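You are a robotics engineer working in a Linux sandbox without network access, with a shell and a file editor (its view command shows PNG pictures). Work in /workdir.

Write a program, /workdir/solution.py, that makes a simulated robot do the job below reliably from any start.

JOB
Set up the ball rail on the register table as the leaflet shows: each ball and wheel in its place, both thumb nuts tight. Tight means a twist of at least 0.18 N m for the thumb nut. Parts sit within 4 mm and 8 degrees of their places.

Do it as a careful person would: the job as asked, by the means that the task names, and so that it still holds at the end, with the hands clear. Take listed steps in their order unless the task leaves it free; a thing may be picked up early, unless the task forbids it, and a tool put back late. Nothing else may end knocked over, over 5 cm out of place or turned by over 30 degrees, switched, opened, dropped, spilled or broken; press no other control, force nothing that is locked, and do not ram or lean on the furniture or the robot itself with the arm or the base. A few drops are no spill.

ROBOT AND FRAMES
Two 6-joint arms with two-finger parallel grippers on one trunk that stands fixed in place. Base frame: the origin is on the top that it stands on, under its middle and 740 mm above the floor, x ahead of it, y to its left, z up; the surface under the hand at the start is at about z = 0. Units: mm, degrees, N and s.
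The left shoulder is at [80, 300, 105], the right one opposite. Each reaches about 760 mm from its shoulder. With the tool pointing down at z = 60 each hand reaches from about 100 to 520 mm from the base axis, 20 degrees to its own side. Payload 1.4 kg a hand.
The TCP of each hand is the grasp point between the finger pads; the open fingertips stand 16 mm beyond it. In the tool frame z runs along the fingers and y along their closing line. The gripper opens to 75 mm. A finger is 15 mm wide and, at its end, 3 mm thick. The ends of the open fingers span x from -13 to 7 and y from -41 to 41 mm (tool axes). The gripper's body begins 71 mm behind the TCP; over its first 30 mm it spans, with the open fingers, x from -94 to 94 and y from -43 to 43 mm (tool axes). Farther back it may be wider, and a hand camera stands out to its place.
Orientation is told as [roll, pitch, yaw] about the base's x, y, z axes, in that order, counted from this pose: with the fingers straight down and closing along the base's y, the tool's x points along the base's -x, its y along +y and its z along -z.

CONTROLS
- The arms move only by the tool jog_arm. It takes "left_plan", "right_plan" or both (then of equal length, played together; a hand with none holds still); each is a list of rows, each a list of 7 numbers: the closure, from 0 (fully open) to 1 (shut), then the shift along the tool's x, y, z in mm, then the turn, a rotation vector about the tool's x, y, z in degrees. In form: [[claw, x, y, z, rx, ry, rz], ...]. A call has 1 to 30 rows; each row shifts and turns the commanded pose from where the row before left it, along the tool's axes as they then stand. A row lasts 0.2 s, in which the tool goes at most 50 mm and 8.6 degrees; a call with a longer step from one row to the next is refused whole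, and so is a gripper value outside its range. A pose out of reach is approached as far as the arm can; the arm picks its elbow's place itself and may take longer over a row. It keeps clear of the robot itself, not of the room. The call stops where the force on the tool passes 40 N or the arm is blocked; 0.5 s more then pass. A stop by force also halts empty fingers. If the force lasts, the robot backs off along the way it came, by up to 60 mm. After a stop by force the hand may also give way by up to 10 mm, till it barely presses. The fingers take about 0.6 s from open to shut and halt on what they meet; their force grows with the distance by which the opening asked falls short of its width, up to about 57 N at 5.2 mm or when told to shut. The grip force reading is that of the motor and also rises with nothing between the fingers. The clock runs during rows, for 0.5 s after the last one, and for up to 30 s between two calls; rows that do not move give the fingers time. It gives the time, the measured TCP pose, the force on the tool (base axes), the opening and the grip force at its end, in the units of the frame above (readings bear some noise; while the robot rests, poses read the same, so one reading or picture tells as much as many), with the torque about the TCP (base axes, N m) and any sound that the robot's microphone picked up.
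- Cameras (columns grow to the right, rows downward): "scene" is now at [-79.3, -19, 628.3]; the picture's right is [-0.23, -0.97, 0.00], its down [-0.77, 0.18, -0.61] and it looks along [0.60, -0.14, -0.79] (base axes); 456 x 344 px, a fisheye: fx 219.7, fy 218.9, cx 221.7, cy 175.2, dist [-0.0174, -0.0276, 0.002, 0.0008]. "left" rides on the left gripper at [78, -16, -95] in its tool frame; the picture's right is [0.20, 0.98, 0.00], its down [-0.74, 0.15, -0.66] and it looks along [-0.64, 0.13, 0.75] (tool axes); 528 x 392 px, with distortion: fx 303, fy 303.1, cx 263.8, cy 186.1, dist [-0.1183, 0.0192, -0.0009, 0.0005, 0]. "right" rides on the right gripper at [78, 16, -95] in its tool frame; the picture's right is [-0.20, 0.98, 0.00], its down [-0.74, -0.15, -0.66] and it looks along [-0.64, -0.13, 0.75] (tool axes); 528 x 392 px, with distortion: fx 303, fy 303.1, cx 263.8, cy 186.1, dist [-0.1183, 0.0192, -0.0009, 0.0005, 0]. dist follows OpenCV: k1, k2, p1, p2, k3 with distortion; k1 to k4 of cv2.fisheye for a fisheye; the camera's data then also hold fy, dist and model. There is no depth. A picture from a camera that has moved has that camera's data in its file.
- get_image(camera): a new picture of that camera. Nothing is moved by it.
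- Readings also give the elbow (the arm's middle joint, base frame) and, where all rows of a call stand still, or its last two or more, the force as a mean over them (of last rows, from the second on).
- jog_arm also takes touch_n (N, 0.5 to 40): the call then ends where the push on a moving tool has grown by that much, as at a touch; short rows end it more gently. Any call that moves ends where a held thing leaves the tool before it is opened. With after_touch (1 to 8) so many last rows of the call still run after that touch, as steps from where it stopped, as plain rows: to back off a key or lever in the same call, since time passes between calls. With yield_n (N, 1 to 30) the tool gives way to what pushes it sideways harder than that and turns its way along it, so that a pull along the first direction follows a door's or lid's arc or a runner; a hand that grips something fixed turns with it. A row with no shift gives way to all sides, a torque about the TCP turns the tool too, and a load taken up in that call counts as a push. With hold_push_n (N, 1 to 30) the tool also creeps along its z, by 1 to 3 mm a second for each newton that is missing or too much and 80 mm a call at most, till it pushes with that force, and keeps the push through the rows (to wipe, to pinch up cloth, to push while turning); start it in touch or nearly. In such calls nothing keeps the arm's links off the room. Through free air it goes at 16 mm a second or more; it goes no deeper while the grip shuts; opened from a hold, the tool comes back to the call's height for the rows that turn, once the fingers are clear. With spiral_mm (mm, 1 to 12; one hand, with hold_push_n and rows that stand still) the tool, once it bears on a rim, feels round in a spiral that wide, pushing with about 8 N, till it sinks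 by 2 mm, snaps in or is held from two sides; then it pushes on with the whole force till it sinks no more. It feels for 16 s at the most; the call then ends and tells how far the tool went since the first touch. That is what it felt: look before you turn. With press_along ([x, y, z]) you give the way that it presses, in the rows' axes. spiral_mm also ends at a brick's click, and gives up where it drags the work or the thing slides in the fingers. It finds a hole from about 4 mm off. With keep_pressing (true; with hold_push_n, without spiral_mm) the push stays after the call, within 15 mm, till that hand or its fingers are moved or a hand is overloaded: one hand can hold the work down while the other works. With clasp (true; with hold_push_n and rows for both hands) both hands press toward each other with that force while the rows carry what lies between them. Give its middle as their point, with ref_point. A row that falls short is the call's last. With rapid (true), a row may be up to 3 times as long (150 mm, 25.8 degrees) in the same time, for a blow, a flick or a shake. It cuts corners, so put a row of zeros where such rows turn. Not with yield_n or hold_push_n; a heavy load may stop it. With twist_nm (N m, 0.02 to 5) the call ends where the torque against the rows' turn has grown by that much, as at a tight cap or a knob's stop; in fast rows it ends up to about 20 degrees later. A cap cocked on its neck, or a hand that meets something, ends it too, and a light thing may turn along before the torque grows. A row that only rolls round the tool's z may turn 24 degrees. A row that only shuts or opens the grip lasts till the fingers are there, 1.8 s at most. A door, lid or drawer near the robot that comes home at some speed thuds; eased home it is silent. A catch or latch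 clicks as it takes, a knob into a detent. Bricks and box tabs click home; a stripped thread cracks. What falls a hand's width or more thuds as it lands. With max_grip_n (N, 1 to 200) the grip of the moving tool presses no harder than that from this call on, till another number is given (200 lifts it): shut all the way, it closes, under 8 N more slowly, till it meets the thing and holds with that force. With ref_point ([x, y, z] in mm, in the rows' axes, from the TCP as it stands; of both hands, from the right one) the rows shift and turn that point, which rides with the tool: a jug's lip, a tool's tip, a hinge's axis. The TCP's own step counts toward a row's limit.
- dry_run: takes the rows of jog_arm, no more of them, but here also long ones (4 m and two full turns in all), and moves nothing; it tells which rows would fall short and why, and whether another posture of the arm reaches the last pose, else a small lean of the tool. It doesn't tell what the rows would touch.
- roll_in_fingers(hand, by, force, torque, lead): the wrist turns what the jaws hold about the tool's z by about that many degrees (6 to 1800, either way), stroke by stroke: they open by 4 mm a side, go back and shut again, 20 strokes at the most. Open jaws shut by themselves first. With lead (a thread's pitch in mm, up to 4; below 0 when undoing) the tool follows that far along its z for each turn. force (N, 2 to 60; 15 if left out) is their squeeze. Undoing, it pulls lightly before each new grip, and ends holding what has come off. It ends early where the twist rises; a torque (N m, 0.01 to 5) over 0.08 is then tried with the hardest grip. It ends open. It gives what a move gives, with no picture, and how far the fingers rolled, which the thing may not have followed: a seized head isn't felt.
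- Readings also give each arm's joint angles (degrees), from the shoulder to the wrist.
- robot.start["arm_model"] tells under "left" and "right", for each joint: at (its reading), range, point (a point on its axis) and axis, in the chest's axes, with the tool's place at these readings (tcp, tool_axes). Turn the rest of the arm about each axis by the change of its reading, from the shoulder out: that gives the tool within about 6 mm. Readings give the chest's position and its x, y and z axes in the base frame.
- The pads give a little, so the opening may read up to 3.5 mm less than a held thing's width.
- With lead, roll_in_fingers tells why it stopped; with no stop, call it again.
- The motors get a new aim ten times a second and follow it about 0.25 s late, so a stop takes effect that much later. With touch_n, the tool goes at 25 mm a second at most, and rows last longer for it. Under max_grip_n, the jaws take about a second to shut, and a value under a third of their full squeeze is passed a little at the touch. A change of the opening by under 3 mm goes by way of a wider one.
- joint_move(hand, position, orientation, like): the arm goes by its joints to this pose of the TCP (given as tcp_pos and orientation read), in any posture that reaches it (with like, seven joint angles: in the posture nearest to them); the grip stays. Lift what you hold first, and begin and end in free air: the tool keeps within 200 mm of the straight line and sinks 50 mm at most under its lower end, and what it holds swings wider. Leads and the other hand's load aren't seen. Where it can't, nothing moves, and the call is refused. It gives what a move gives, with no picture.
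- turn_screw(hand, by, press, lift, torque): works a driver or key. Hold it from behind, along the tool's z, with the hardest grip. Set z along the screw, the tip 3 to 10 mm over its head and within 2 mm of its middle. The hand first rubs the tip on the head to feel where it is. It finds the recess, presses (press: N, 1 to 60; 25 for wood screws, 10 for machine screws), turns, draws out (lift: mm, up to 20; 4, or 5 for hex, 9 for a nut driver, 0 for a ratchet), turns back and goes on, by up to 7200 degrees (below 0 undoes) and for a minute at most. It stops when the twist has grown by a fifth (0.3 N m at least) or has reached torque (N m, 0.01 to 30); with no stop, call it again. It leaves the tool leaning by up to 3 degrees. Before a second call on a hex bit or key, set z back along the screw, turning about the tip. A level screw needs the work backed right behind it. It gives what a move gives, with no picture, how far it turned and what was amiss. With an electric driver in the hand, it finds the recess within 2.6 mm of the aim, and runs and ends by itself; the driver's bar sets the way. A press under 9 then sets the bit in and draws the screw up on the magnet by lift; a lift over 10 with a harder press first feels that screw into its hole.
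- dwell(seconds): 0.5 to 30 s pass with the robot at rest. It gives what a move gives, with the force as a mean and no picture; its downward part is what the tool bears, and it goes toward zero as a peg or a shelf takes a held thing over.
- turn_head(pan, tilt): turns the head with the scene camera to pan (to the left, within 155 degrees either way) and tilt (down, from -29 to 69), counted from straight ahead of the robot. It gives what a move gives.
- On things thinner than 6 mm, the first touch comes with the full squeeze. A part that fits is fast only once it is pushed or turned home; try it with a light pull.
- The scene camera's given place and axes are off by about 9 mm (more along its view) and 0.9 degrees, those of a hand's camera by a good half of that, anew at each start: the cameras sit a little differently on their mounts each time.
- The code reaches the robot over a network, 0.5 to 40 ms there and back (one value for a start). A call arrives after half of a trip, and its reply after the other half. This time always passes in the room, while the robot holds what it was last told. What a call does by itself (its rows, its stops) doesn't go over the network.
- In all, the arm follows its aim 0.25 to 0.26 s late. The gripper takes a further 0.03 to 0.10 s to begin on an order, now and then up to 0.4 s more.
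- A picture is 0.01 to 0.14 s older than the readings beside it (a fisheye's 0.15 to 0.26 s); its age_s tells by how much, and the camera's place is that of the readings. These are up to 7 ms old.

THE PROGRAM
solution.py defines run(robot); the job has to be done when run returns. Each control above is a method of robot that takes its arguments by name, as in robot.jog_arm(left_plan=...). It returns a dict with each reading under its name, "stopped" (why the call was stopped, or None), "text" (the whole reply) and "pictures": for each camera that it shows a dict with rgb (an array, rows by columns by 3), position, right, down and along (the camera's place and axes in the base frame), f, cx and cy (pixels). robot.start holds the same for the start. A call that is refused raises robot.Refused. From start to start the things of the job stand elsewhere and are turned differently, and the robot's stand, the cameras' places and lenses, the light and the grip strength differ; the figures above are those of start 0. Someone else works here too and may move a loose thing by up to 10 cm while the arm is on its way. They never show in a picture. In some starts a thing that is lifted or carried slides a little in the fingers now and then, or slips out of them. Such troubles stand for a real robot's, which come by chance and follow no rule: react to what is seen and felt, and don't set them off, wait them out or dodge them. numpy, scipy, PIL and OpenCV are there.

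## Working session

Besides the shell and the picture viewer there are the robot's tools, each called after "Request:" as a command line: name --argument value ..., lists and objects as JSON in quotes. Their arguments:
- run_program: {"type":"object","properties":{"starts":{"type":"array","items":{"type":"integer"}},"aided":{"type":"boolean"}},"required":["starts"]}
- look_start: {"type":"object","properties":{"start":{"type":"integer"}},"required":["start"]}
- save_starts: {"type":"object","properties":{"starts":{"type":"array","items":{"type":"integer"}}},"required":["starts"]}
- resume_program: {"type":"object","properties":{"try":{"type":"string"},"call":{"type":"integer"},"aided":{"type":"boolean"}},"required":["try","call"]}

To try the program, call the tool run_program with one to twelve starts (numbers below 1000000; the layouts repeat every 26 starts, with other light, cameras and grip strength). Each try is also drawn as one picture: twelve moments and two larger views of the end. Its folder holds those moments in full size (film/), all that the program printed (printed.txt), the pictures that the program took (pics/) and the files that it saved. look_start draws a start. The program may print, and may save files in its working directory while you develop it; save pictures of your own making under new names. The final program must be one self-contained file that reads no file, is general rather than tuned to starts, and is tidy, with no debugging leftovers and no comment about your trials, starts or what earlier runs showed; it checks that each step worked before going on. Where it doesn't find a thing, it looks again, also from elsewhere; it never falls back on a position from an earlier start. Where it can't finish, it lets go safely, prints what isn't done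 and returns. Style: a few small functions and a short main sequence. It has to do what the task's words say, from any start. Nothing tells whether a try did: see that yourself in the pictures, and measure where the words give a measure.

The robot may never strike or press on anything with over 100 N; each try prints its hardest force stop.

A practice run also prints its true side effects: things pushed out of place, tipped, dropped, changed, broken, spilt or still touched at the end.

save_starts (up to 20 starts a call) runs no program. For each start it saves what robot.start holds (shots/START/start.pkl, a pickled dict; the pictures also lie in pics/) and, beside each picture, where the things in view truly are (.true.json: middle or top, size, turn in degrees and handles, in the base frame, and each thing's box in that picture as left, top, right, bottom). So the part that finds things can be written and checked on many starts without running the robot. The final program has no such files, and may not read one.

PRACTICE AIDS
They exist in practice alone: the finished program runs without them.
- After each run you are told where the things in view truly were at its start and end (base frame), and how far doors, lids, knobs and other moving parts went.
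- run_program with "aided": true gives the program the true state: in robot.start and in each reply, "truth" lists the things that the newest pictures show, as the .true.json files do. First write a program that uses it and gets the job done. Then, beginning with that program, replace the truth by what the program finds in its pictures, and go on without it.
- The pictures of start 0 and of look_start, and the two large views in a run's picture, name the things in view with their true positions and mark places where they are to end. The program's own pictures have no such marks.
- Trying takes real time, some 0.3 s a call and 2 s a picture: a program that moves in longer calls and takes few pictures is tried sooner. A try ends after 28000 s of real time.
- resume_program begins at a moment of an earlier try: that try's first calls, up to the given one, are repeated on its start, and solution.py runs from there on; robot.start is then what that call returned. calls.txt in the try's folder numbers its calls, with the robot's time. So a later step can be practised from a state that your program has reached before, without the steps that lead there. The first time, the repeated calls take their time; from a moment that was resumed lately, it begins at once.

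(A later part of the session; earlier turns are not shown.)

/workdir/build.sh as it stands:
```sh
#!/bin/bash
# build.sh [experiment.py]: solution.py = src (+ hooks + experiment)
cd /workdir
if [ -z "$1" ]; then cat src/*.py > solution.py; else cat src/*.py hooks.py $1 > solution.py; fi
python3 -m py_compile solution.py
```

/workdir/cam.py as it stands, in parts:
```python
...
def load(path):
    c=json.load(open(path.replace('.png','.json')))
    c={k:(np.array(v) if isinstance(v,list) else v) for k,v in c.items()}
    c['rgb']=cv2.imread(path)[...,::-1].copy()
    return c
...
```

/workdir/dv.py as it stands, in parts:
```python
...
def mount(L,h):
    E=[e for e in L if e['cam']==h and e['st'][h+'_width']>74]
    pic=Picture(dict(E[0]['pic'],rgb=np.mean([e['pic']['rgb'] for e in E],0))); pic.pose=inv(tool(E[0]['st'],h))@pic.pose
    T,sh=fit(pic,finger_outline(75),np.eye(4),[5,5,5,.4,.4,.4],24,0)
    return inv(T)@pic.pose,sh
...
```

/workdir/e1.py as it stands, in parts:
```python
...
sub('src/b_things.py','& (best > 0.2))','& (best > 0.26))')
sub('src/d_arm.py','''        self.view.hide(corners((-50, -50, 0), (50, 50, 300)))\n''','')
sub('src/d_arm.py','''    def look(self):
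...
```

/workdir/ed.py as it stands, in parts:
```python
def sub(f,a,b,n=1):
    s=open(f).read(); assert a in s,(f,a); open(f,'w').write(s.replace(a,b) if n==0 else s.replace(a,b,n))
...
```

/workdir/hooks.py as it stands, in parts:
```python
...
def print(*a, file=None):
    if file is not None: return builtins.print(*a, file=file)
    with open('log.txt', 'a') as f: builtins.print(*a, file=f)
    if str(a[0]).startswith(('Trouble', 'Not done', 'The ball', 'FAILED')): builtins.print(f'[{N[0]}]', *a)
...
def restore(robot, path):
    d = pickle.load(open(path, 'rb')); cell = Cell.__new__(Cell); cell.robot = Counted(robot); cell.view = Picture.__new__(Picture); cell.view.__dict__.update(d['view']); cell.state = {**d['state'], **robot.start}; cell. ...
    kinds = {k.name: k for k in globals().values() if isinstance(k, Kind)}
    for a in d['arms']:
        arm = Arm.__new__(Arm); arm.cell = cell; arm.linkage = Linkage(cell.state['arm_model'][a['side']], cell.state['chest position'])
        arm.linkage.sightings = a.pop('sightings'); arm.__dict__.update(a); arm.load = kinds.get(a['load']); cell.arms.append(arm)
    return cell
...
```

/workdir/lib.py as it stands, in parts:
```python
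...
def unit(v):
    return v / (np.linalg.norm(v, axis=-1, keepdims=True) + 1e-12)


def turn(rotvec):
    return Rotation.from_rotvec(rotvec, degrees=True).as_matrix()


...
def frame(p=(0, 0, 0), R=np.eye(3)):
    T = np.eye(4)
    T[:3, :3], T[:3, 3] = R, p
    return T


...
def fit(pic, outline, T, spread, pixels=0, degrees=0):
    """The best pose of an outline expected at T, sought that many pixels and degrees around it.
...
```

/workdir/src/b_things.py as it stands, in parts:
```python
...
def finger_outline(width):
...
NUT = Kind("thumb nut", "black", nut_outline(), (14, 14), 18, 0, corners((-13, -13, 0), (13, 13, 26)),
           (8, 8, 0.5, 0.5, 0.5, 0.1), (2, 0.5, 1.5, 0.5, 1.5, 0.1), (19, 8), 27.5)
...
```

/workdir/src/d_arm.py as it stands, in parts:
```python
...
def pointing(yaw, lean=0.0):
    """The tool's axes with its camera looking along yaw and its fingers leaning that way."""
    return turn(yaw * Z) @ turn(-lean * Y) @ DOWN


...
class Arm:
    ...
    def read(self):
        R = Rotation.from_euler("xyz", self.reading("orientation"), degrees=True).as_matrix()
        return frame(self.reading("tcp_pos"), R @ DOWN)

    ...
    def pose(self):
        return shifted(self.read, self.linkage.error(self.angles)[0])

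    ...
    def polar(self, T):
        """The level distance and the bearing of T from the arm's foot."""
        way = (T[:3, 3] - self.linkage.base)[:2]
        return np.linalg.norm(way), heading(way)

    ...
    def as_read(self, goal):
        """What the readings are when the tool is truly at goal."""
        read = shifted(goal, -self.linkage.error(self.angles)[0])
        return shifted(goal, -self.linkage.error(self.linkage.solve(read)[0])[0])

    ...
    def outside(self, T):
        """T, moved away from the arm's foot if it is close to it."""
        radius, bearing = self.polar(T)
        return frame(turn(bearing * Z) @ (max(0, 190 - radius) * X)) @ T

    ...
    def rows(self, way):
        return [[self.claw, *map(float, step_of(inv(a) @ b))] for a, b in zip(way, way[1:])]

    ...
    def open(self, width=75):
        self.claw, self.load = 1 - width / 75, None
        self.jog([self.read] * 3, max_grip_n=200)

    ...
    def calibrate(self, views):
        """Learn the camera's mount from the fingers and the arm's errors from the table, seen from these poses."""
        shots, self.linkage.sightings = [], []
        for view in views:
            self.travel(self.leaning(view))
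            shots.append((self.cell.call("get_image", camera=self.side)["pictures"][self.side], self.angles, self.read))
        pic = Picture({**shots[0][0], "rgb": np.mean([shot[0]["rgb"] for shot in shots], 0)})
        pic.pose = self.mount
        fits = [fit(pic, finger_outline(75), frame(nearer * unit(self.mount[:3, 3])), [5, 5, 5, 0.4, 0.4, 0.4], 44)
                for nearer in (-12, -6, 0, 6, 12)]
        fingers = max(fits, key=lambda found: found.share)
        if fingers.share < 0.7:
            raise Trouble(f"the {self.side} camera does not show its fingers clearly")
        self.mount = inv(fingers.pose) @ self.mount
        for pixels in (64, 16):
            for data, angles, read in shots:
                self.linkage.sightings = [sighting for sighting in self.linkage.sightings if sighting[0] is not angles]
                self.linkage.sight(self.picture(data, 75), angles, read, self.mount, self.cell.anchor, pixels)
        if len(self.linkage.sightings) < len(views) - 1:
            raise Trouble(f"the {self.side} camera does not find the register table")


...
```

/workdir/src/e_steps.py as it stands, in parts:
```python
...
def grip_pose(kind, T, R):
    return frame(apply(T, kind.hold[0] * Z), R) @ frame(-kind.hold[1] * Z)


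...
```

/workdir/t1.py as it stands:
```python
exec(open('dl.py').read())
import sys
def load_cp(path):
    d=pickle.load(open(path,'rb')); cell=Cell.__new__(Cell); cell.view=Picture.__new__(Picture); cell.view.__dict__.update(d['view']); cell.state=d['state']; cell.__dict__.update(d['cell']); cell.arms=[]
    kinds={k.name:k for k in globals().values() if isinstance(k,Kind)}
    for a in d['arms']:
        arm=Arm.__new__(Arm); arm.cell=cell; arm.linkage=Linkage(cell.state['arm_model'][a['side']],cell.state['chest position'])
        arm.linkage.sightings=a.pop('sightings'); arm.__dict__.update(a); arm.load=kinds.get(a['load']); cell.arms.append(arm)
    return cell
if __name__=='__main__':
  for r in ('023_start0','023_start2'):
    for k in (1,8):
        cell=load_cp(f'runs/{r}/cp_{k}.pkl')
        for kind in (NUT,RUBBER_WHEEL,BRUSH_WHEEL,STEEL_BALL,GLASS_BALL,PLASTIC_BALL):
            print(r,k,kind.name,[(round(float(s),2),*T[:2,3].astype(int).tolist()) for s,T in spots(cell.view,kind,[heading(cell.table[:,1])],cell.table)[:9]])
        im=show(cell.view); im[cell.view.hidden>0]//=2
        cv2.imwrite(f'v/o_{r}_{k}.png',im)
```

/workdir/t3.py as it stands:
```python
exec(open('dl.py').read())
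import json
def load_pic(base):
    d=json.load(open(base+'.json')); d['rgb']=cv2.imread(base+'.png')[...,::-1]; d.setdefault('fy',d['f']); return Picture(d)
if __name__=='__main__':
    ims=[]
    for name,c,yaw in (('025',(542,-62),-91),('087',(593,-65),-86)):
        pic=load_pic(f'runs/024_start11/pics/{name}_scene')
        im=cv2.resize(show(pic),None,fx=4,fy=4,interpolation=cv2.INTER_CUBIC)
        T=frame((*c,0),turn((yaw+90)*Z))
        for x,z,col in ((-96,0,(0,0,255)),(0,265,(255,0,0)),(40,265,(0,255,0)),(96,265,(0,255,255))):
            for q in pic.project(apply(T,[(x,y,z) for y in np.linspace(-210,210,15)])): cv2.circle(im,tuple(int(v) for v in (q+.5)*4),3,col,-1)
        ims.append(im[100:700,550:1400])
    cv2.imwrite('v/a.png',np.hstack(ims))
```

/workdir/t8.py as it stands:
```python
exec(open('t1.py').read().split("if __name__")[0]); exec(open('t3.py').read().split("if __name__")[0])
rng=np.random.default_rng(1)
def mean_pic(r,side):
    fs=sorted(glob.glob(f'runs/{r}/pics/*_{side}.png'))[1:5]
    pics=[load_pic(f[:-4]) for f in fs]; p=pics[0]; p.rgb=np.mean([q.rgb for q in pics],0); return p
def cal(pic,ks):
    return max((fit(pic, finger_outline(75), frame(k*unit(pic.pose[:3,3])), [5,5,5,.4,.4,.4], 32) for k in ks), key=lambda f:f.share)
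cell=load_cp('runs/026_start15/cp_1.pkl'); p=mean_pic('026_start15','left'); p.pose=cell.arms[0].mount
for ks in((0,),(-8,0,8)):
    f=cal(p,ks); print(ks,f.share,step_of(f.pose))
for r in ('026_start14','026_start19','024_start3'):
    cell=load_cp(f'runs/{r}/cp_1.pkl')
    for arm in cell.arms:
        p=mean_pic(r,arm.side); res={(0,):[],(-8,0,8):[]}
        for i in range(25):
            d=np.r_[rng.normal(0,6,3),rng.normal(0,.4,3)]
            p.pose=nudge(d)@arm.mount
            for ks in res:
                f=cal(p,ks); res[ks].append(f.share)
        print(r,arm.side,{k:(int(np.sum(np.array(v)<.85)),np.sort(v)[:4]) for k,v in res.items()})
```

View /workdir/v/a.png

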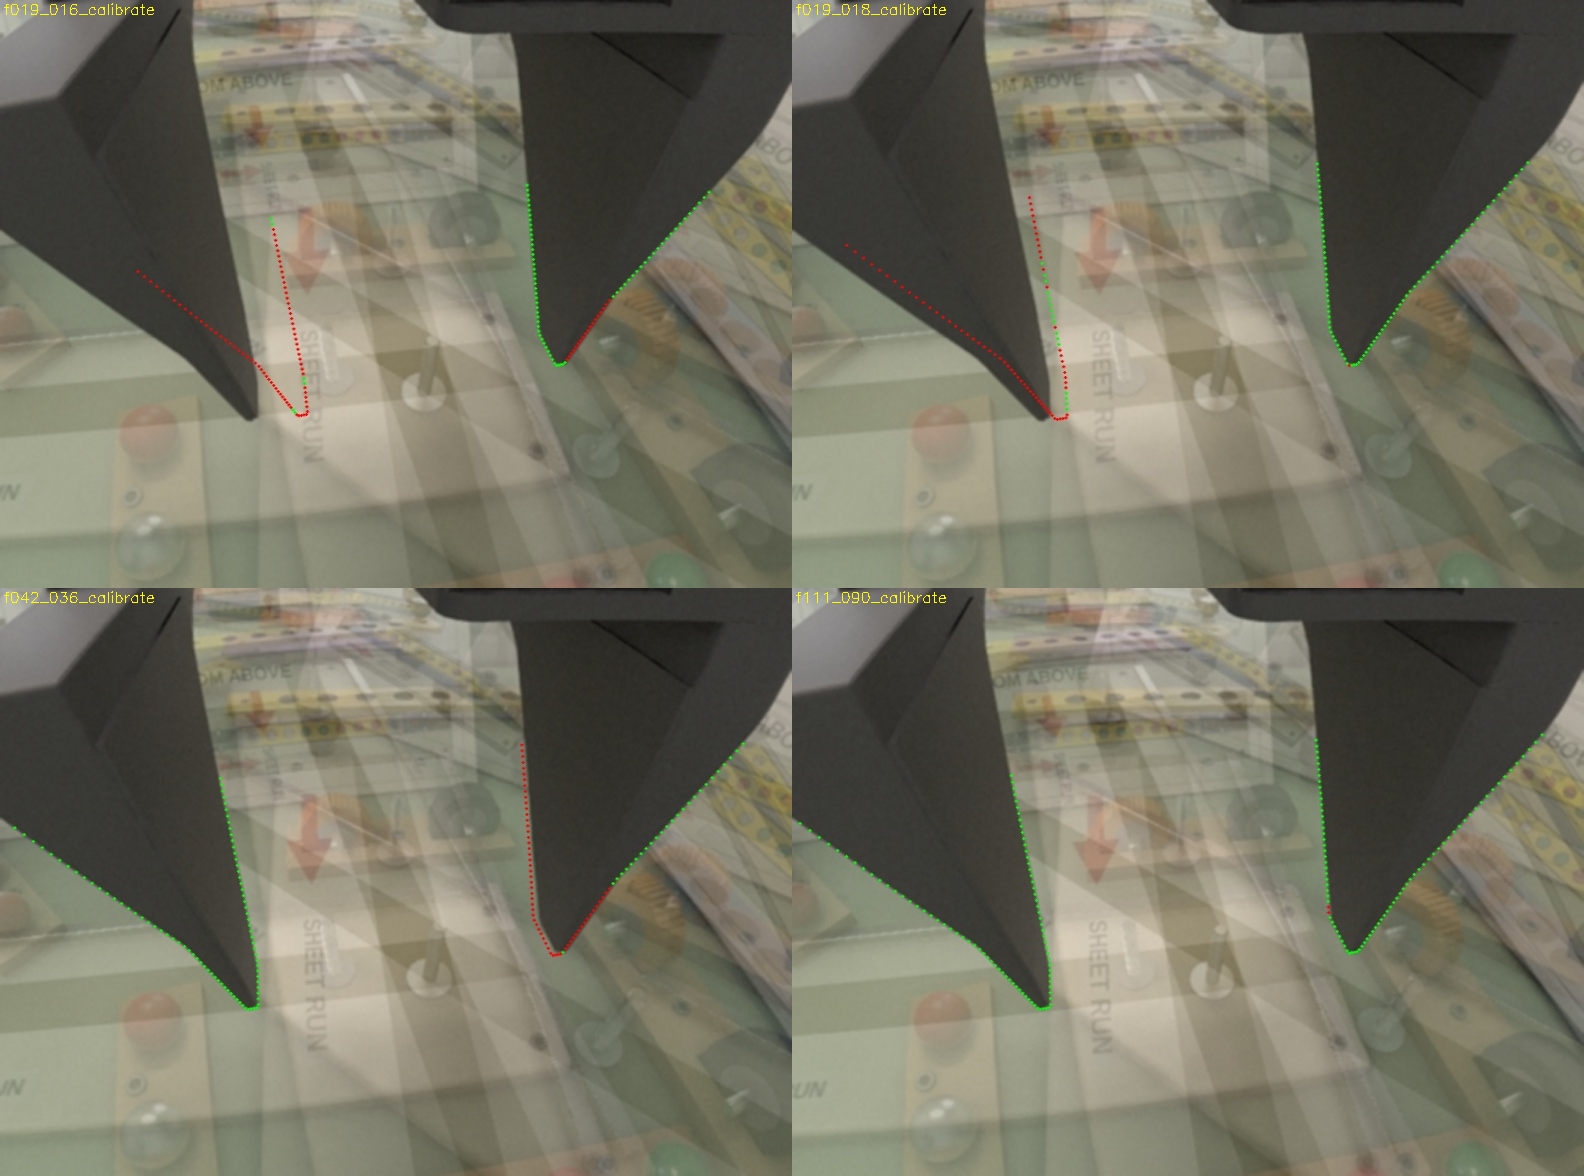

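```bash
cd /workdir && cat > t11.py <<'E'
exec(open('t8.py').read().split("cell=load_cp")[0])
import time
for r in sorted(glob.glob('runs/027*'))+sorted(glob.glob('runs/026*'))+sorted(glob.glob('runs/024*')):
    r=r[5:]
    cell=load_cp(f'runs/{r}/cp_1.pkl')
    for arm in cell.arms:
        fs=sorted(glob.glob(f'runs/{r}/pics/*_{arm.side}.png'))
        if len(fs)<5: continue
        p=mean_pic(r,arm.side)
        d=json.load(open(fs[0][:-4]+'.json'))
        m0=frame((78,-16*arm.sign,-95),arm.mount[:3,:3])
        p.pose=m0; t=time.time()
        fits=[fit(p, finger_outline(75), frame(k*unit(m0[:3,3])), [5,5,5,.4,.4,.4], 44) for k in range(-30,31,6)]
        print(r,arm.side,arm.mount[:3,3], 'along %.1f'%((arm.mount[:3,3]-m0[:3,3])@unit(m0[:3,3])),[round(float(f.share),2) for f in fits], '%.1f'%(time.time()-t))
E
python3 t11.py; ls runs/027_start8/pics | head -20
```

```text
027_start10 left [  83.58  -12.1  -100.16] along 7.0 [0.48, 0.62, 0.92, 0.92, 0.92, 0.92, 0.92, 0.41, 0.41, 0.36, 0.35] 0.7
027_start10 right [ 74.35  15.66 -97.41] along -0.5 [0.43, 0.46, 0.59, 0.59, 0.96, 0.96, 0.96, 0.96, 0.4, 0.41, 0.4] 0.7
027_start12 left [ 81.48 -14.32 -93.73] along 1.0 [0.43, 0.47, 0.49, 0.95, 0.95, 0.95, 0.95, 0.95, 0.43, 0.39, 0.39] 0.6
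027_start12 right [  81.29   13.63 -100.  ] along 5.6 [0.45, 0.6, 0.95, 0.95, 0.95, 0.95, 0.95, 0.46, 0.38, 0.39, 0.39] 0.6
027_start13 left [ 75.67 -21.71 -93.2 ] along -2.1 [0.41, 0.49, 0.49, 0.8, 0.94, 0.94, 0.94, 0.94, 0.94, 0.41, 0.36] 0.6
027_start13 right [ 72.19  13.   -85.95] along -11.0 [0.42, 0.4, 0.42, 0.45, 0.53, 0.93, 0.93, 0.93, 0.93, 0.63, 0.39] 0.7
027_start15 left [ 72.6  -14.44 -84.7 ] along -11.5 [0.36, 0.38, 0.39, 0.44, 0.48, 0.93, 0.94, 0.94, 0.93, 0.94, 0.79] 0.6
027_start15 right [ 77.87  15.87 -89.25] along -4.5 [0.4, 0.45, 0.51, 0.53, 0.95, 0.95, 0.95, 0.95, 0.96, 0.96, 0.37] 0.6
027_start16 left [ 77.61 -16.18 -86.23] along -6.9 [0.33, 0.38, 0.38, 0.51, 0.88, 0.89, 0.88, 0.88, 0.88, 0.89, 0.34] 0.6
027_start16 right [ 75.28  17.25 -93.32] along -2.8 [0.42, 0.48, 0.48, 0.62, 0.95, 0.95, 0.95, 0.95, 0.95, 0.43, 0.36] 0.7
027_start17 left [ 66.05 -12.96 -85.19] along -15.4 [0.34, 0.34, 0.35, 0.35, 0.45, 0.5, 0.58, 0.92, 0.92, 0.92, 0.72] 0.7
027_start17 right [ 70.27  20.33 -90.12] along -8.0 [0.39, 0.44, 0.44, 0.49, 0.5, 0.65, 0.94, 0.94, 0.94, 0.95, 0.35] 0.6
027_start18 left [ 86.11 -15.53 -99.46] along 8.5 [0.51, 0.51, 0.93, 0.93, 0.93, 0.93, 0.49, 0.4, 0.38, 0.36, 0.33] 0.6
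027_start18 right [ 78.98  13.85 -95.11] along 0.4 [0.41, 0.47, 0.59, 0.87, 0.96, 0.96, 0.96, 0.96, 0.44, 0.42, 0.38] 0.6
027_start4 left [ 77.11 -17.04 -94.29] along -1.0 [0.37, 0.4, 0.49, 0.5, 0.94, 0.94, 0.94, 0.95, 0.9, 0.39, 0.35] 0.6
027_start4 right [ 82.42  22.72 -99.91] along 7.4 [0.94, 0.48, 0.94, 0.94, 0.94, 0.94, 0.94, 0.94, 0.42, 0.41, 0.33] 0.6
027_start6 left [ 78.28 -17.38 -94.14] along -0.3 [0.44, 0.46, 0.47, 0.51, 0.93, 0.93, 0.93, 0.93, 0.4, 0.38, 0.33] 0.5
027_start6 right [ 75.62  19.49 -94.95] along -1.1 [0.41, 0.46, 0.95, 0.95, 0.95, 0.95, 0.95, 0.95, 0.95, 0.43, 0.49] 0.7
027_start63 left [ 76.39 -19.65 -92.01] along -2.8 [0.38, 0.39, 0.46, 0.57, 0.57, 0.94, 0.94, 0.94, 0.94, 0.38, 0.35] 0.6
027_start63 right [ 68.51  10.43 -91.46] along -9.4 [0.42, 0.42, 0.4, 0.45, 0.5, 0.91, 0.95, 0.95, 0.95, 0.81, 0.41] 0.6
027_start8 left [ 84.56 -16.5  -95.28] along 4.4 [0.47, 0.5, 0.94, 0.94, 0.94, 0.94, 0.94, 0.94, 0.44, 0.38, 0.37] 0.6
027_start8 right [ 60.09  15.12 -80.45] along -22.5 [0.35, 0.34, 0.34, 0.38, 0.37, 0.41, 0.44, 0.54, 0.94, 0.95, 0.95] 0.6
027_start9 left [ 77.93 -14.48 -97.32] along 1.5 [0.45, 0.52, 0.53, 0.95, 0.95, 0.95, 0.95, 0.95, 0.42, 0.4, 0.39] 0.6
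027_start9 right [ 74.78  17.84 -89.82] along -5.8 [0.39, 0.48, 0.49, 0.5, 0.95, 0.95, 0.95, 0.95, 0.95, 0.95, 0.39] 0.7
026_start14 left [ 82.07 -16.25 -91.23] along -0.3 [0.4, 0.42, 0.49, 0.93, 0.93, 0.93, 0.93, 0.93, 0.93, 0.37, 0.38] 0.5
026_start14 right [ 80.08  13.2  -91.87] along -1.5 [0.44, 0.48, 0.48, 0.71, 0.95, 0.95, 0.95, 0.95, 0.91, 0.39, 0.36] 0.7
026_start15 left [ 77.64 -16.4  -95.82] along 0.4 [0.34, 0.36, 0.36, 0.41, 0.47, 0.93, 0.94, 0.94, 0.94, 0.94, 0.39] 0.7
026_start19 left [  77.    -19.41 -101.73] along 5.0 [0.45, 0.49, 0.95, 0.94, 0.94, 0.95, 0.95, 0.5, 0.43, 0.38, 0.33] 0.6
026_start19 right [ 79.87  13.86 -99.42] along 4.3 [0.44, 0.47, 0.96, 0.96, 0.96, 0.96, 0.96, 0.46, 0.42, 0.4, 0.36] 0.6
026_start37 left [  81.83  -17.55 -101.55] along 7.6 [0.46, 0.56, 0.94, 0.94, 0.94, 0.94, 0.94, 0.42, 0.36, 0.36, 0.33] 0.7
026_start37 right [ 82.41  16.45 -96.57] along 4.0 [0.44, 0.53, 0.63, 0.95, 0.95, 0.95, 0.95, 0.95, 0.42, 0.39, 0.37] 0.7
024_start11 left [ 79.08 -20.65 -99.56] along 4.8 [0.44, 0.49, 0.94, 0.95, 0.95, 0.95, 0.95, 0.95, 0.47, 0.38, 0.34] 0.6
024_start11 right [ 72.64  11.93 -97.75] along -1.8 [0.45, 0.44, 0.47, 0.56, 0.61, 0.96, 0.96, 0.66, 0.96, 0.41, 0.36] 0.7
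024_start3 left [ 71.91 -18.36 -91.44] along -6.3 [0.41, 0.41, 0.52, 0.53, 0.94, 0.94, 0.94, 0.95, 0.94, 0.48, 0.39] 0.6
024_start3 right [ 82.17  14.18 -91.54] along -0.3 [0.41, 0.54, 0.53, 0.88, 0.97, 0.97, 0.97, 0.97, 0.44, 0.41, 0.38] 0.6
024_start5 left [ 73.1  -17.07 -94.84] along -3.1 [0.4, 0.52, 0.52, 0.55, 0.95, 0.96, 0.96, 0.96, 0.51, 0.42, 0.37] 0.7
024_start5 right [  82.8    12.22 -103.87] along 9.3 [0.5, 0.6, 0.6, 0.97, 0.97, 0.97, 0.49, 0.44, 0.39, 0.39, 0.38] 0.6
024_start7 left [ 80.13 -15.57 -96.31] along 2.3 [0.44, 0.47, 0.5, 0.95, 0.95, 0.95, 0.95, 0.51, 0.43, 0.38, 0.34] 0.6
024_start7 right [  76.3     8.47 -100.2 ] along 1.9 [0.49, 0.49, 0.49, 0.49, 0.96, 0.96, 0.96, 0.96, 0.46, 0.39, 0.37] 0.6
000_left.json
000_left.png
000_right.json
000_right.png
000_scene.json
000_scene.png
002_scene.json
002_scene.png
004_left.json
004_left.png
007_left.json
007_left.png
009_left.json
009_left.png
011_left.json
011_left.png
015_right.json
015_right.png
017_right.json
017_right.png
```

```bash
cd /workdir && python3 - <<'E'
exec(open('ed.py').read())
sub('src/d_arm.py',"for nearer in (-12, -6, 0, 6, 12)]","for nearer in range(-30, 31, 6)]")
E
cat ed.py; grep -n "Trouble\|checkpoint\|choose_grip" runs/027_start13/printed.txt; sed -n '/checkpoint 7/,/checkpoint 8/p' runs/027_start13/printed.txt | cut -c1-170 | head -150
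```

```text
def sub(f,a,b,n=1):
    s=open(f).read(); assert a in s,(f,a); open(f,'w').write(s.replace(a,b) if n==0 else s.replace(a,b,n))
def between(f,a,b,new):
    s=open(f).read(); i=s.index(a); j=s.index(b,i) if b else len(s); open(f,'w').write(s[:i]+new+s[j:])
27:#### checkpoint 1 call 21 t=26.6 real=67
31:   [24] choose_grip ('right', 'ball rail', array([ 271.72, -364.05,    0.27]), 'lean 1 roll 20')
35:Trouble: the ball rail has been moved
44:   [38] choose_grip ('right', 'ball rail', array([ 299.79, -362.86,    1.07]), 'lean 0 roll 18')
59:#### checkpoint 2 call 62 t=79.5 real=198
62:   [66] choose_grip ('left', 'steel ball', array([138.39, 130.31,  16.  ]), 'lean 0 roll 0')
74:   [88] choose_grip ('right', 'steel ball', array([ 146.7 , -179.27,   16.  ]), 'lean 0 roll -15')
82:#### checkpoint 3 call 104 t=135.8 real=270
85:   [110] choose_grip ('right', 'glass ball', array([ 150.99, -263.57,   16.  ]), 'lean 20 roll -32')
96:   [134] choose_grip ('left', 'glass ball', array([134.77, 173.97,  16.  ]), 'lean 0 roll 15')
104:#### checkpoint 4 call 149 t=197.9 real=361
107:   [152] choose_grip ('left', 'plastic ball', array([138.96,  88.67,  16.  ]), 'lean 0 roll 0')
121:   [174] choose_grip ('right', 'plastic ball', array([ 149.58, -222.14,   16.  ]), 'lean 20 roll -16')
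133:   [195] choose_grip ('right', 'plastic ball', array([ 146.58, -137.68,   16.  ]), 'lean 0 roll 15')
141:#### checkpoint 5 call 211 t=275.8 real=476
146:   [215] choose_grip ('left', 'keeper bar', array([232.37, 298.63,  -0.04]), 'lean 1 roll 4')
162:#### checkpoint 6 call 245 t=318.3 real=555
164:   [248] choose_grip ('left', 'thumb nut', array([360.98, 164.99,   0.07]), 'lean 0 roll -45')
174:#### checkpoint 7 call 269 t=348.3 real=604
177:   [272] choose_grip ('left', 'thumb nut', array([346.96, 100.35,   0.11]), 'lean 0 roll -15')
184:Trouble: the right hand cannot grip the thumb nut
218:Trouble: the right hand cannot grip the thumb nut
253:Trouble: the right hand cannot grip the thumb nut
304:   [671] choose_grip ('right', 'thumb nut', array([122.45, -25.3 ,   0.03]), 'lean 0 roll 0')
313:#### checkpoint 8 call 691 t=676.1 real=1180
316:   [694] choose_grip ('right', 'rubber wheel', array([ 355.5 , -227.24,   21.82]), 'lean 1 roll 78')
330:#### checkpoint 9 call 729 t=727.6 real=1249
333:   [740] choose_grip ('right', 'brush wheel', array([ 352.43, -147.2 ,   22.07]), 'lean 0 roll 64')
343:#### checkpoint 10 call 762 t=766.4 real=1302
344:#### checkpoint 11 call 765 t=770.6 real=1306
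#### checkpoint 7 call 269 t=348.3 real=604
   [271] fit sight n=2160 share 0.61 step [ 1.28 -0.08 -0.51  0.06  0.12  0.31]
   [271] fit examine_black n=154 share 0.80 step [ 0.39  1.02  0.11  0.23 -0.04  0.  ]
   [272] choose_grip ('left', 'thumb nut', array([346.96, 100.35,   0.11]), 'lean 0 roll -15')
   [275] fit sight n=2160 share 0.39 step [-0.29 -0.65  0.33 -0.02  0.1  -0.11]
   [275] fit pick_black n=154 share 0.78 step [ 0.36 -0.18  0.13 -0.1   0.09 -0.  ]
   [282] fit held_black n=154 share 0.66 step [-1.83 -0.27  0.8  -0.02  0.22 -0.  ]
   [282] fit sight n=2160 share 0.72 step [-1.43 -0.39 -0.21 -0.09  0.15 -0.06]
   [292] fit sight n=2160 share 0.60 step [-0.95  0.39  0.34 -0.04 -0.17  0.03]
   [292] fit examine_black n=154 share 0.68 step [ 3.52  7.52  0.04 -0.01  0.01  0.  ]
Trouble: the right hand cannot grip the thumb nut
   [358] fit sight n=2160 share 0.48 step [-0.02  0.55 -0.32 -0.02  0.03 -0.01]
   [358] fit in_place_black n=154 share 0.15 step [ 0.07  0.04 -1.88 -0.01  0.12  0.  ]
   [358] in_place ('thumb nut', False)
   [360] fit sight n=2160 share 0.59 step [-0.61  0.02  0.23  0.04 -0.05 -0.07]
   [360] fit examine_black n=154 share 0.42 step [  5.99 -11.24   0.1    0.02  -0.    -0.  ]
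   [364] fit sight n=2160 share 0.61 step [-0.43  0.04 -0.2  -0.    0.02 -0.05]
   [364] fit examine_black n=154 share 0.40 step [ 10.29 -13.22   0.13   0.02  -0.01   0.  ]
   [364] fit examine_black n=154 share 0.26 step [13.29  0.61  0.07 -0.02  0.01  0.  ]
   [366] fit examine_black n=154 share 0.18 step [ 5.01  4.56 -0.01 -0.01  0.02  0.  ]
   [368] fit sight n=2160 share 0.53 step [-0.91 -0.04 -0.39 -0.12  0.12  0.37]
   [368] fit examine_black n=154 share 0.27 step [-11.14   6.53  -0.08  -0.01  -0.02  -0.  ]
   [368] fit examine_black n=154 share 0.34 step [-1.45 15.91 -0.05 -0.01  0.01  0.  ]
   [368] fit examine_black n=154 share 0.18 step [-6.16  3.35 -0.01 -0.   -0.03 -0.  ]
   [378] fit examine_black n=154 share 0.22 step [4.33 3.8  0.01 0.   0.03 0.  ]
   [382] fit examine_black n=154 share 0.21 step [-5.99  1.83 -0.01  0.   -0.03 -0.  ]
   [382] fit examine_black n=154 share 0.10 step [ 9.66  6.8  -0.03 -0.02  0.02  0.  ]
   [385] fit sight n=2160 share 0.51 step [-0.06 -0.19  0.1  -0.05  0.07 -0.  ]
   [388] fit sight n=2160 share 0.59 step [-0.41  0.08 -0.54 -0.01  0.03  0.14]
   [388] fit examine_black n=154 share 0.05 step [11.72 -5.14  0.03  0.    0.01  0.  ]
   [388] fit examine_black n=154 share 0.17 step [ 2.49 -5.62  0.02 -0.    0.01  0.  ]
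   [388] fit examine_black n=154 share 0.15 step [0.02 0.23 0.03 0.01 0.02 0.  ]
   [393] fit examine_black n=154 share 0.07 step [-9.58 -0.39 -0.01 -0.   -0.01 -0.  ]
   [396] fit sight n=2160 share 0.59 step [ 0.13  0.07  0.42  0.15 -0.06  0.19]
   [398] fit examine_black n=154 share 0.18 step [ 6.81  2.38  0.   -0.07 -0.01  0.  ]
   [402] fit examine_black n=154 share 0.19 step [ 0.78  3.98 -0.03  0.01 -0.   -0.  ]
   [405] fit sight n=2160 share 0.68 step [ 0.58 -0.35 -0.11 -0.01 -0.05  0.17]
   [408] fit sight n=2160 share 0.62 step [-0.52  0.7  -0.03  0.08  0.06  0.24]
   [408] fit examine_black n=154 share 0.14 step [-1.78 -5.84  0.02  0.    0.01 -0.  ]
   [408] fit examine_black n=154 share 0.15 step [-0.76 -0.85 -0.03 -0.01 -0.03  0.  ]
   [408] fit examine_black n=154 share 0.14 step [-6.16 -2.75  0.03 -0.04 -0.01 -0.  ]
   [411] fit sight n=2160 share 0.54 step [-0.12 -0.12  0.04  0.    0.06 -0.15]
   [414] fit sight n=2160 share 0.60 step [-0.36  0.31 -0.12 -0.01 -0.02 -0.08]
   [414] fit examine_black n=154 share 0.82 step [-1.38  4.23  0.    0.    0.    0.  ]
Trouble: the right hand cannot grip the thumb nut
   [477] fit sight n=2160 share 0.52 step [ 0.39  0.76  0.19  0.08 -0.04 -0.01]
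   [477] fit in_place_black n=154 share 0.16 step [-0.44 -0.13 -5.41  0.15 -0.61 -0.  ]
   [477] in_place ('thumb nut', False)
   [479] fit sight n=2160 share 0.60 step [-0.18  0.06 -0.05 -0.05  0.01  0.01]
   [479] fit examine_black n=154 share 0.33 step [ 1.1  -5.81  0.03 -0.    0.01 -0.  ]
   [479] fit examine_black n=154 share 0.29 step [11.26 -7.88  0.09 -0.    0.02  0.  ]
   [483] fit sight n=2160 share 0.60 step [-0.17  0.12  0.08  0.   -0.01 -0.01]
   [483] fit examine_black n=154 share 0.31 step [ 6.63 -8.92  0.09  0.01 -0.01 -0.  ]
   [483] fit examine_black n=154 share 0.30 step [ 7.07 -5.76  0.06  0.01 -0.01  0.  ]
   [485] fit examine_black n=154 share 0.18 step [-8.35 -9.07  0.01 -0.01 -0.   -0.  ]
   [487] fit sight n=2160 share 0.53 step [-0.22  0.53 -0.01  0.04  0.02  0.09]
   [487] fit examine_black n=154 share 0.26 step [  1.76 -16.29   0.07   0.01  -0.02  -0.  ]
   [487] fit examine_black n=154 share 0.27 step [-10.12   6.38  -0.06   0.    -0.03  -0.  ]
   [487] fit examine_black n=154 share 0.18 step [  0.04 -10.52   0.    -0.02  -0.     0.  ]
   [497] fit examine_black n=154 share 0.20 step [ 3.12  3.96 -0.    0.05  0.01  0.  ]
   [497] fit examine_black n=154 share 0.09 step [10.22 10.11 -0.03 -0.01  0.02  0.  ]
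   [502] fit sight n=2160 share 0.52 step [ 0.3   0.12 -0.04  0.03  0.    0.09]
   [505] fit sight n=2160 share 0.61 step [-0.44  0.44 -0.04  0.02  0.07  0.09]
   [505] fit examine_black n=154 share 0.09 step [-0.54 -3.12  0.01  0.01 -0.    0.  ]
   [505] fit examine_black n=154 share 0.13 step [ 0.34 -1.07  0.01 -0.01 -0.04 -0.  ]
   [505] fit examine_black n=154 share 0.14 step [ 2.74  5.08  0.03  0.    0.   -0.  ]
   [510] fit examine_black n=154 share 0.05 step [-6.6   1.86 -0.02 -0.   -0.01  0.  ]
   [513] fit sight n=2160 share 0.57 step [ 0.12 -0.    0.19  0.07 -0.07  0.16]
   [515] fit examine_black n=154 share 0.18 step [ 4.06  5.12 -0.01 -0.03  0.02  0.  ]
   [515] fit examine_black n=154 share 0.09 step [ 7.7  10.37 -0.04 -0.    0.01  0.  ]
   [519] fit examine_black n=154 share 0.17 step [ 5.3   4.66 -0.01 -0.02 -0.02 -0.  ]
   [522] fit sight n=2160 share 0.69 step [-0.02 -0.25 -0.24  0.01  0.02 -0.01]
   [525] fit sight n=2160 share 0.62 step [-0.41  0.32  0.18  0.02  0.07  0.2 ]
   [525] fit examine_black n=154 share 0.07 step [-1.59 -2.11  0.   -0.   -0.    0.  ]
   [525] fit examine_black n=154 share 0.16 step [-3.58 -5.25 -0.01  0.01 -0.02 -0.  ]
   [525] fit examine_black n=154 share 0.13 step [-0.24  0.7  -0.    0.04 -0.    0.  ]
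   [528] fit sight n=2160 share 0.55 step [-0.52  0.33 -0.66  0.21  0.1  -0.35]
   [531] fit sight n=2160 share 0.64 step [-0.11  0.19  0.21  0.04 -0.05  0.01]
   [531] fit examine_black n=154 share 0.81 step [ 2.41  7.22  0.03 -0.01  0.01  0.  ]
Trouble: the right hand cannot grip the thumb nut
   [594] fit sight n=2160 share 0.48 step [ 0.06  0.57 -0.06  0.11  0.02 -0.01]
   [594] fit in_place_black n=154 share 0.14 step [-0.23 -0.15 -0.17  0.13 -0.3   0.  ]
   [594] in_place ('thumb nut', False)
   [596] fit sight n=2160 share 0.60 step [-0.45  0.25  0.12  0.1   0.03  0.26]
   [596] fit examine_black n=154 share 0.34 step [13.02  7.89  0.04  0.01  0.01  0.  ]
   [596] fit examine_black n=154 share 0.29 step [ 2.69  0.41 -0.03  0.02  0.01 -0.  ]
   [600] fit sight n=2160 share 0.60 step [-0.03  0.24  0.3   0.04 -0.09  0.12]
   [600] fit examine_black n=154 share 0.35 step [  9.17 -11.3    0.12   0.01  -0.01   0.  ]
   [602] fit examine_black n=154 share 0.20 step [ 0.49  0.94  0.02 -0.02 -0.    0.  ]
   [604] fit sight n=2160 share 0.54 step [-0.48  0.08  0.04 -0.04  0.03  0.14]
   [604] fit examine_black n=154 share 0.29 step [-11.25   7.23  -0.08   0.    -0.03  -0.  ]
   [604] fit examine_black n=154 share 0.27 step [  4.04 -17.17   0.08   0.03  -0.01  -0.  ]
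   [604] fit examine_black n=154 share 0.18 step [ 2.48  3.78 -0.01  0.02  0.01 -0.  ]
   [614] fit examine_black n=154 share 0.15 step [ 5.23  4.95 -0.   -0.03 -0.01 -0.  ]
   [618] fit examine_black n=154 share 0.19 step [ 8.62  3.92 -0.02  0.02  0.   -0.  ]
   [621] fit sight n=2160 share 0.52 step [-0.12  0.6  -0.37  0.11  0.05  0.18]
   [624] fit sight n=2160 share 0.60 step [-0.03  0.55  0.03  0.05  0.01  0.08]
   [624] fit examine_black n=154 share 0.09 step [ 0.84 -5.35  0.02  0.    0.    0.  ]
   [624] fit examine_black n=154 share 0.16 step [ 1.7  -5.98 -0.01 -0.01  0.03  0.  ]
   [624] fit examine_black n=154 share 0.14 step [-0.49 -5.77  0.01 -0.07 -0.04 -0.  ]
   [629] fit examine_black n=154 share 0.03 step [ 1.   -1.28  0.01  0.   -0.   -0.  ]
   [632] fit sight n=2160 share 0.58 step [ 0.06  0.18  0.04  0.08 -0.02  0.08]
   [634] fit examine_black n=154 share 0.22 step [ 6.24  2.44 -0.   -0.01  0.03  0.  ]
   [638] fit examine_black n=154 share 0.18 step [ 5.9   4.38  0.01 -0.03 -0.02 -0.  ]
   [641] fit sight n=2160 share 0.69 step [-0.17 -0.56 -0.05 -0.04  0.03 -0.11]
   [644] fit sight n=2160 share 0.62 step [ 0.47  0.16  0.06  0.14 -0.03 -0.04]
   [644] fit examine_black n=154 share 0.07 step [-2.3   6.93 -0.02 -0.   -0.    0.  ]
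   [644] fit examine_black n=154 share 0.16 step [-2.28 -7.46 -0.01  0.02 -0.02 -0.  ]
   [647] fit sight n=2160 share 0.52 step [-0.36 -0.35 -0.08 -0.03  0.07 -0.12]
   [650] fit sight n=2160 share 0.61 step [-0.12  0.23  0.13  0.01 -0.05  0.04]
   [650] fit examine_black n=154 share 0.47 step [-2.   -3.85  0.01 -0.    0.   -0.  ]
   [652] fit sight n=2160 share 0.60 step [-0.01 -0.62 -0.25 -0.08 -0.12 -0.19]
   [655] fit sight n=2160 share 0.51 step [ 0.46 -0.34 -0.03  0.03  0.07  0.14]
   [655] fit examine_black n=154 share 0.21 step [-2.94 -2.63  0.03  0.    0.    0.  ]
   [655] fit examine_black n=154 share 0.18 step [ 0.58  7.84 -0.01  0.01  0.02 -0.  ]
   [655] fit examine_black n=154 share 0.19 step [-1.1  -5.14  0.    0.02  0.   -0.  ]
   [658] fit sight n=2160 share 0.61 step [-0.18  0.72  0.24  0.1   0.04  0.2 ]
   [660] fit sight n=2160 share 0.60 step [ 1.31 -0.49  0.1  -0.03 -0.08 -0.19]
   [660] fit examine_black n=154 share 0.29 step [-0.18  0.1  -0.02  0.04  0.01 -0.  ]
   [660] fit examine_black n=154 share 0.25 step [-2.26  3.71 -0.05 -0.05 -0.01  0.  ]
   [660] fit examine_black n=154 share 0.38 step [-4.85  7.64 -0.05  0.02 -0.03 -0.  ]
   [663] fit sight n=2160 share 0.63 step [ 1.4  -0.14  0.27 -0.08 -0.03  0.1 ]
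   [666] fit sight n=2160 share 0.58 step [-0.06  0.28 -0.09 -0.01  0.   -0.04]
   [666] fit examine_black n=154 share 0.36 step [ 9.01 13.03  0.02 -0.04 -0.01 -0.  ]
   [666] fit examine_black n=154 share 0.31 step [ 1.46  0.12  0.    0.01 -0.   -0.  ]
   [668] fit sight n=2160 share 0.63 step [-0.24  0.04  0.14  0.07 -0.03 -0.15]
   [670] fit sight n=2160 share 0.60 step [ 0.84 -0.39  0.28 -0.12 -0.12 -0.43]
   [670] fit examine_black n=154 share 0.23 step [-9.89  5.62 -0.08  0.    0.01 -0.  ]
   [670] fit examine_black n=154 share 0.24 step [  8.27 -10.88   0.07   0.01   0.    -0.  ]
   [670] fit examine_black n=154 share 0.81 step [-3.24  1.66  0.03  0.02  0.01 -0.  ]
   [671] choose_grip ('right', 'thumb nut', array([122.45, -25.3 ,   0.03]), 'lean 0 roll 0')
   [674] fit sight n=2160 share 0.61 step [-0.25  0.7  -0.05  0.12  0.02 -0.09]
   [674] fit pick_black n=154 share 0.60 step [-0.39 -0.14  0.11  0.04  0.12 -0.  ]
   [683] fit held_black n=154 share 0.51 step [-0.01  0.02  1.42 -0.02  0.17 -0.  ]
   [683] fit sight n=2160 share 0.50 step [ 0.61 -0.3  -0.02  0.   -0.02 -0.16]
   [687] lower [ 0.28  0.34  0.22  0.07 -0.57 -0.13]
   [691] fit sight n=2160 share 0.44 step [-0.22  0.38 -0.07  0.    0.03 -0.05]
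   [691] fit in_place_black n=154 share 0.63 step [ 0.03  0.06  0.32  0.24 -0.06 -0.  ]
   [691] in_place ('thumb nut', True)
#### checkpoint 8 call 691 t=676.1 real=1180
```

```bash
cd /workdir && sed -n 290,300p runs/027_start13/calls.txt | cut -c1-600; sed -n 668,673p runs/027_start13/calls.txt | cut -c1-600; grep -n "^\[2[89][0-9]\]" runs/027_start13/moves.txt; grep -h "choose_grip.*right.*thumb" runs/02[3-7]*/printed.txt
```

```text
290 374.9 s jog_arm
291 377.6 s jog_arm
292 377.6 s get_image
293 378.0 s dry_run
294 378.0 s dry_run
295 378.1 s dry_run
296 378.1 s dry_run
297 378.1 s dry_run
298 378.1 s dry_run
299 378.1 s dry_run
300 378.1 s dry_run
668 650.9 s get_image
669 653.1 s jog_arm
670 653.1 s get_image
671 653.6 s dry_run
672 655.4 s jog_arm
673 656.7 s jog_arm
159:[280] l move<pick goal [346.3 100.5  49.6] [  0.   0. -50.] miss [ 0.7 -0.2  3.7 -0.4 -0.6  0. ] F [ 0.3  0.2 -1.7] w 26.6
160:[281] l travel<carry goal [120.5 -23.4 105.3] [  0.   0. -79.] miss [ 0.8  0.8 -1.4  0.2  0.6 -0.1] F [ 0.6  5.4 -1.4] w 26.6
161:[283] l move<set_down goal [121.1 -25.1  39.5] [  0.  -0. -79.] miss [-0.8  1.6 -2.5  0.2  0.3  0.2] F [-0.5 -1.8  0.9] w 26.6
162:[284] l settle<move goal [121.1 -25.1  39.5] [  0.  -0. -79.] miss [-0.7  0.   0.7 -0.1 -0.   0.1] F [-1.4 -0.3 -0.1] w 26.6
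163:[285] l move<set_down goal [121.1 -25.1  23.5] [  0.  -0. -79.] miss [-0.6 -0.4 -4.   0.  -0.   0.1] F [-0.1 -2.1  4.9] w 26.6
164:[286] l settle<move goal [121.1 -25.1  23.5] [  0.  -0. -79.] miss [ 0.4 -0.4 -3.6  0.   0.  -0. ] F [0.5 1.1 5.2] w 26.6
165:[288] l move<let_go goal [120.5 -24.9  56.2] [  0.   0. -79.] miss [-0.2 -1.8  6.4 -0.6 -0.1 -0.1] F [-0.7  1.  -0.6] w 37.4
166:[289] l settle<move goal [120.5 -24.9  56.2] [  0.   0. -79.] miss [-0.1  1.1 -2.1  0.3  0.1 -0.1] F [ 0.4 -2.  -0.8] w 37.4
167:[290] l travel<park goal [290. 370. 115.] [0. 0. 0.] miss [ 0.7 -1.4  5.3  0.4  0.4 -0.1] F [3.9 0.4 1. ] w 37.4
168:[291] r travel<look_at goal [116.4 -43.9 100. ] [ 0.  0. 78.] miss [ 3.9 -1.  -0.7  0.1 -0.2  0.4] F [-0.6 -3.8 -1.8] w 74.9
   [346] choose_grip ('right', 'thumb nut', array([348.22,  62.74,   0.07]), 'lean 0 roll -90')
   [356] choose_grip ('right', 'thumb nut', array([433.81, -33.34,   0.05]), 'lean 0 roll -75')
   [339] choose_grip ('right', 'thumb nut', array([166.12, -42.39,   0.24]), 'lean 0 roll 0')
   [529] choose_grip ('right', 'thumb nut', array([113.96, -36.1 ,   0.25]), 'lean 0 roll 0')
   [321] choose_grip ('right', 'thumb nut', array([390.67,  14.36,   0.02]), 'lean 0 roll -60')
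   [325] choose_grip ('right', 'thumb nut', array([140.56, -23.71,   0.25]), 'lean 0 roll 0')
   [371] choose_grip ('right', 'thumb nut', array([179.62, -42.82,   0.28]), 'lean 0 roll 0')
   [310] choose_grip ('right', 'thumb nut', array([359.75,  14.69,   0.01]), 'lean 0 roll 30')
   [267] choose_grip ('right', 'thumb nut', array([345.34,  58.98,   0.06]), 'lean 10 roll -0')
   [263] choose_grip ('right', 'thumb nut', array([391.36,   9.33,   0.01]), 'lean 30 roll -15')
   [671] choose_grip ('right', 'thumb nut', array([122.45, -25.3 ,   0.03]), 'lean 0 roll 0')
   [279] choose_grip ('right', 'thumb nut', array([166.68, -76.4 ,   0.29]), 'lean 0 roll 0')
   [259] choose_grip ('right', 'thumb nut', array([326.95,  65.25,  -0.07]), 'lean 0 roll -45')
   [301] choose_grip ('right', 'thumb nut', array([387.56,   6.38,  -0.02]), 'lean 10 roll 30')
   [269] choose_grip ('right', 'thumb nut', array([130.28, -47.15,   0.26]), 'lean 0 roll -0')
   [278] choose_grip ('right', 'thumb nut', array([135.46, -13.51,   0.28]), 'lean 0 roll 0')
   [255] choose_grip ('right', 'thumb nut', array([351.17,  48.74,  -0.03]), 'lean 0 roll -60')
   [272] choose_grip ('right', 'thumb nut', array([165.33, -25.73,   0.25]), 'lean 0 roll -0')
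   [383] choose_grip ('right', 'thumb nut', array([109.76, -21.19,   0.34]), 'lean 0 roll -0')
   [401] choose_grip ('right', 'thumb nut', array([ 61.49, -87.23,   0.3 ]), 'lean 0 roll -15')
   [292] choose_grip ('right', 'thumb nut', array([111.04, -26.03,   0.29]), 'lean 0 roll 0')
```

```bash
cd /workdir && ls runs/027_start13/pics | tail -60 | tr '\n' ' '; ls runs/027_start13/pics/*scene.png; cat runs/027_start13/*.txt | grep -i "truly\|true" | head
```

```text
686_left.json 686_left.png 689_right.json 689_right.png 693_left.json 693_left.png 696_right.json 696_right.png 698_right.json 698_right.png 701_left.json 701_left.png 704_right.json 704_right.png 706_right.json 706_right.png 709_left.json 709_left.png 712_right.json 712_right.png 714_right.json 714_right.png 717_right.json 717_right.png 721_right.json 721_right.png 730_right.json 730_right.png 738_right.json 738_right.png 740_right.json 740_right.png 744_right.json 744_right.png 751_right.json 751_right.png 755_right.json 755_right.png 762_right.json 762_right.png 769_right.json 769_right.png 778_right.json 778_right.png 781_left.json 781_left.png 783_scene.json 783_scene.png 785_left.json 785_left.png 788_right.json 788_right.png 792_right.json 792_right.png 799_right.json 799_right.png 802_right.json 802_right.png 811_right.json 811_right.png runs/027_start13/pics/000_scene.png
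runs/027_start13/pics/002_scene.png
runs/027_start13/pics/025_scene.png
runs/027_start13/pics/039_scene.png
runs/027_start13/pics/395_scene.png
runs/027_start13/pics/401_scene.png
runs/027_start13/pics/517_scene.png
runs/027_start13/pics/523_scene.png
runs/027_start13/pics/636_scene.png
runs/027_start13/pics/642_scene.png
runs/027_start13/pics/783_scene.png
   [62] in_place ('ball rail', True)
   [82] in_place ('steel ball', True)
   [104] in_place ('steel ball', True)
   [128] in_place ('glass ball', True)
   [149] in_place ('glass ball', True)
   [168] in_place ('plastic ball', True)
   [192] in_place ('plastic ball', True)
   [211] in_place ('plastic ball', True)
   [245] in_place ('keeper bar', True)
   [269] in_place ('thumb nut', True)
```

```bash
cd /workdir && cat > x6.py <<'E'

def run(robot):
    cell = restore(robot, '/workdir/runs/027_start13/cp_7.pkl')
    arm = cell.arms[1]
    T = frame((122.45, -25.3, 0))
    builtins.print(arm.read[:3,3], arm.pose[:3,3], arm.angles)
    for roll in (0, 30, -30):
        tool = grip_pose(NUT, T, pointing(arm.polar(T)[1] + roll)); hover = tool @ frame(-35 * Z)
        inward = frame(turn(arm.polar(tool)[1] * Z) @ (-8 * X))
        way = [arm.read] + [arm.as_read(T) for T in (arm.outside(hover), inward @ hover, inward @ tool)]
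        r = robot.dry_run(right_plan=arm.rows(way)); builtins.print([w[:3,3] for w in way]); builtins.print(r)
    builtins.print(robot.dry_run(right_plan=[[0,0,0,0,0,0,0]]))
    builtins.print(robot.dry_run(right_plan=[[0,0,0,20,0,0,0]]))
    builtins.print(robot.dry_run(right_plan=[[0,20,0,0,0,0,0]]))
E
./build.sh x6.py
```

```text
(no output)
```

Request:
resume_program --try "027_start13" --call 292

```text
start 13: the program ran to its end; ended at 378 s after 6 calls; force stops 0; side effects: none; picture: runs/028_start13/film.png
truly, at the start (base frame, mm): ball rail middle [291.0, -372.0, 13.0], turned 2.0 degrees; keeper bar middle [248.0, 288.0, 3.0], turned 1.0 degrees; steel ball middle [147.0, 125.0, 16.0], turned -90.0 degrees; glass ball middle [147.0, 167.0, 16.0], turned -90.0 degrees; plastic ball middle [147.0, 83.0, 16.0], turned -90.0 degrees; rubber wheel middle [353.0, -241.0, 22.0], turned -90.0 degrees; brush wheel middle [353.0, -161.0, 22.0], turned -90.0 degrees; thumb nut middle [371.0, 151.0, 13.0], turned 173.0 degrees; thumb nut middle [356.0, 86.0, 13.0], turned 172.0 degrees; orange ink can middle [595.0, 285.0, 46.0], turned -80.0 degrees; colour strip middle [220.0, 375.0, 14.0], turned 0.0 degrees; post nut middle [345.0, 485.0, 12.0], turned -180.0 degrees; green ink can middle [585.0, 420.0, 46.0], turned -87.0 degrees; colour strip middle [220.0, 450.0, 14.0], turned 0.0 degrees; leaflet middle [525.0, -77.0, 133.0], turned -93.0 degrees; colour strip middle [220.0, 525.0, 14.0], turned 0.0 degrees
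truly, at the end (base frame, mm): ball rail middle [254.0, -41.0, 28.0], turned 90.0 degrees; keeper bar middle [255.0, -40.0, 35.0], turned -90.0 degrees; glass ball middle [254.0, -13.0, 23.0], turned -139.0 degrees; glass ball middle [255.0, -40.0, 23.0], turned 11.0 degrees; plastic ball middle [254.0, -97.0, 23.0], turned -76.0 degrees; plastic ball middle [254.0, -69.0, 23.0], turned -123.0 degrees; plastic ball middle [254.0, -125.0, 23.0], turned -14.0 degrees; thumb nut middle [255.0, 75.0, 57.0], turned -167.0 degrees; thumb nut middle [126.0, -31.0, 13.0], turned 143.0 degrees; colour strip middle [220.0, 375.0, 14.0], turned 0.0 degrees; colour strip middle [220.0, 450.0, 14.0], turned 0.0 degrees; post nut middle [345.0, 485.0, 12.0], turned -180.0 degrees; colour strip middle [220.0, 525.0, 14.0], turned 0.0 degrees; post nut middle [345.0, 550.0, 12.0], turned -180.0 degrees; front cover middle [220.0, 600.0, 14.0], turned 0.0 degrees; green ink can middle [585.0, 420.0, 46.0], turned -87.0 degrees
[103.8 -36.9 100.8] [112.21 -43.06 100.7 ] [ 78.4   6.1 103.3  67.8  87.4   3.5]
[array([103.8, -36.9, 100.8]), array([114.67, -19.66,  61.94]), array([112.56, -27.34,  61.91]), array([112.21, -27.46,  26.85])]
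{'stopped': None, 'text': 'every row is in reach', 'every row is in reach': '', 'pictures': {}}
[array([103.8, -36.9, 100.8]), array([113.28, -19.73,  61.54]), array([111.16, -27.43,  61.5 ]), array([110.82, -27.54,  26.47])]
{'stopped': None, 'text': 'every row is in reach', 'every row is in reach': '', 'pictures': {}}
[array([103.8, -36.9, 100.8]), array([116.03, -19.67,  62.84]), array([113.93, -27.36,  62.8 ]), array([113.57, -27.51,  27.73])]
{'stopped': None, 'text': 'every row is in reach', 'every row is in reach': '', 'pictures': {}}
{'stopped': None, 'text': 'every row is in reach', 'every row is in reach': '', 'pictures': {}}
{'stopped': None, 'text': 'every row is in reach', 'every row is in reach': '', 'pictures': {}}
{'stopped': None, 'text': 'every row is in reach', 'every row is in reach': '', 'pictures': {}}
```

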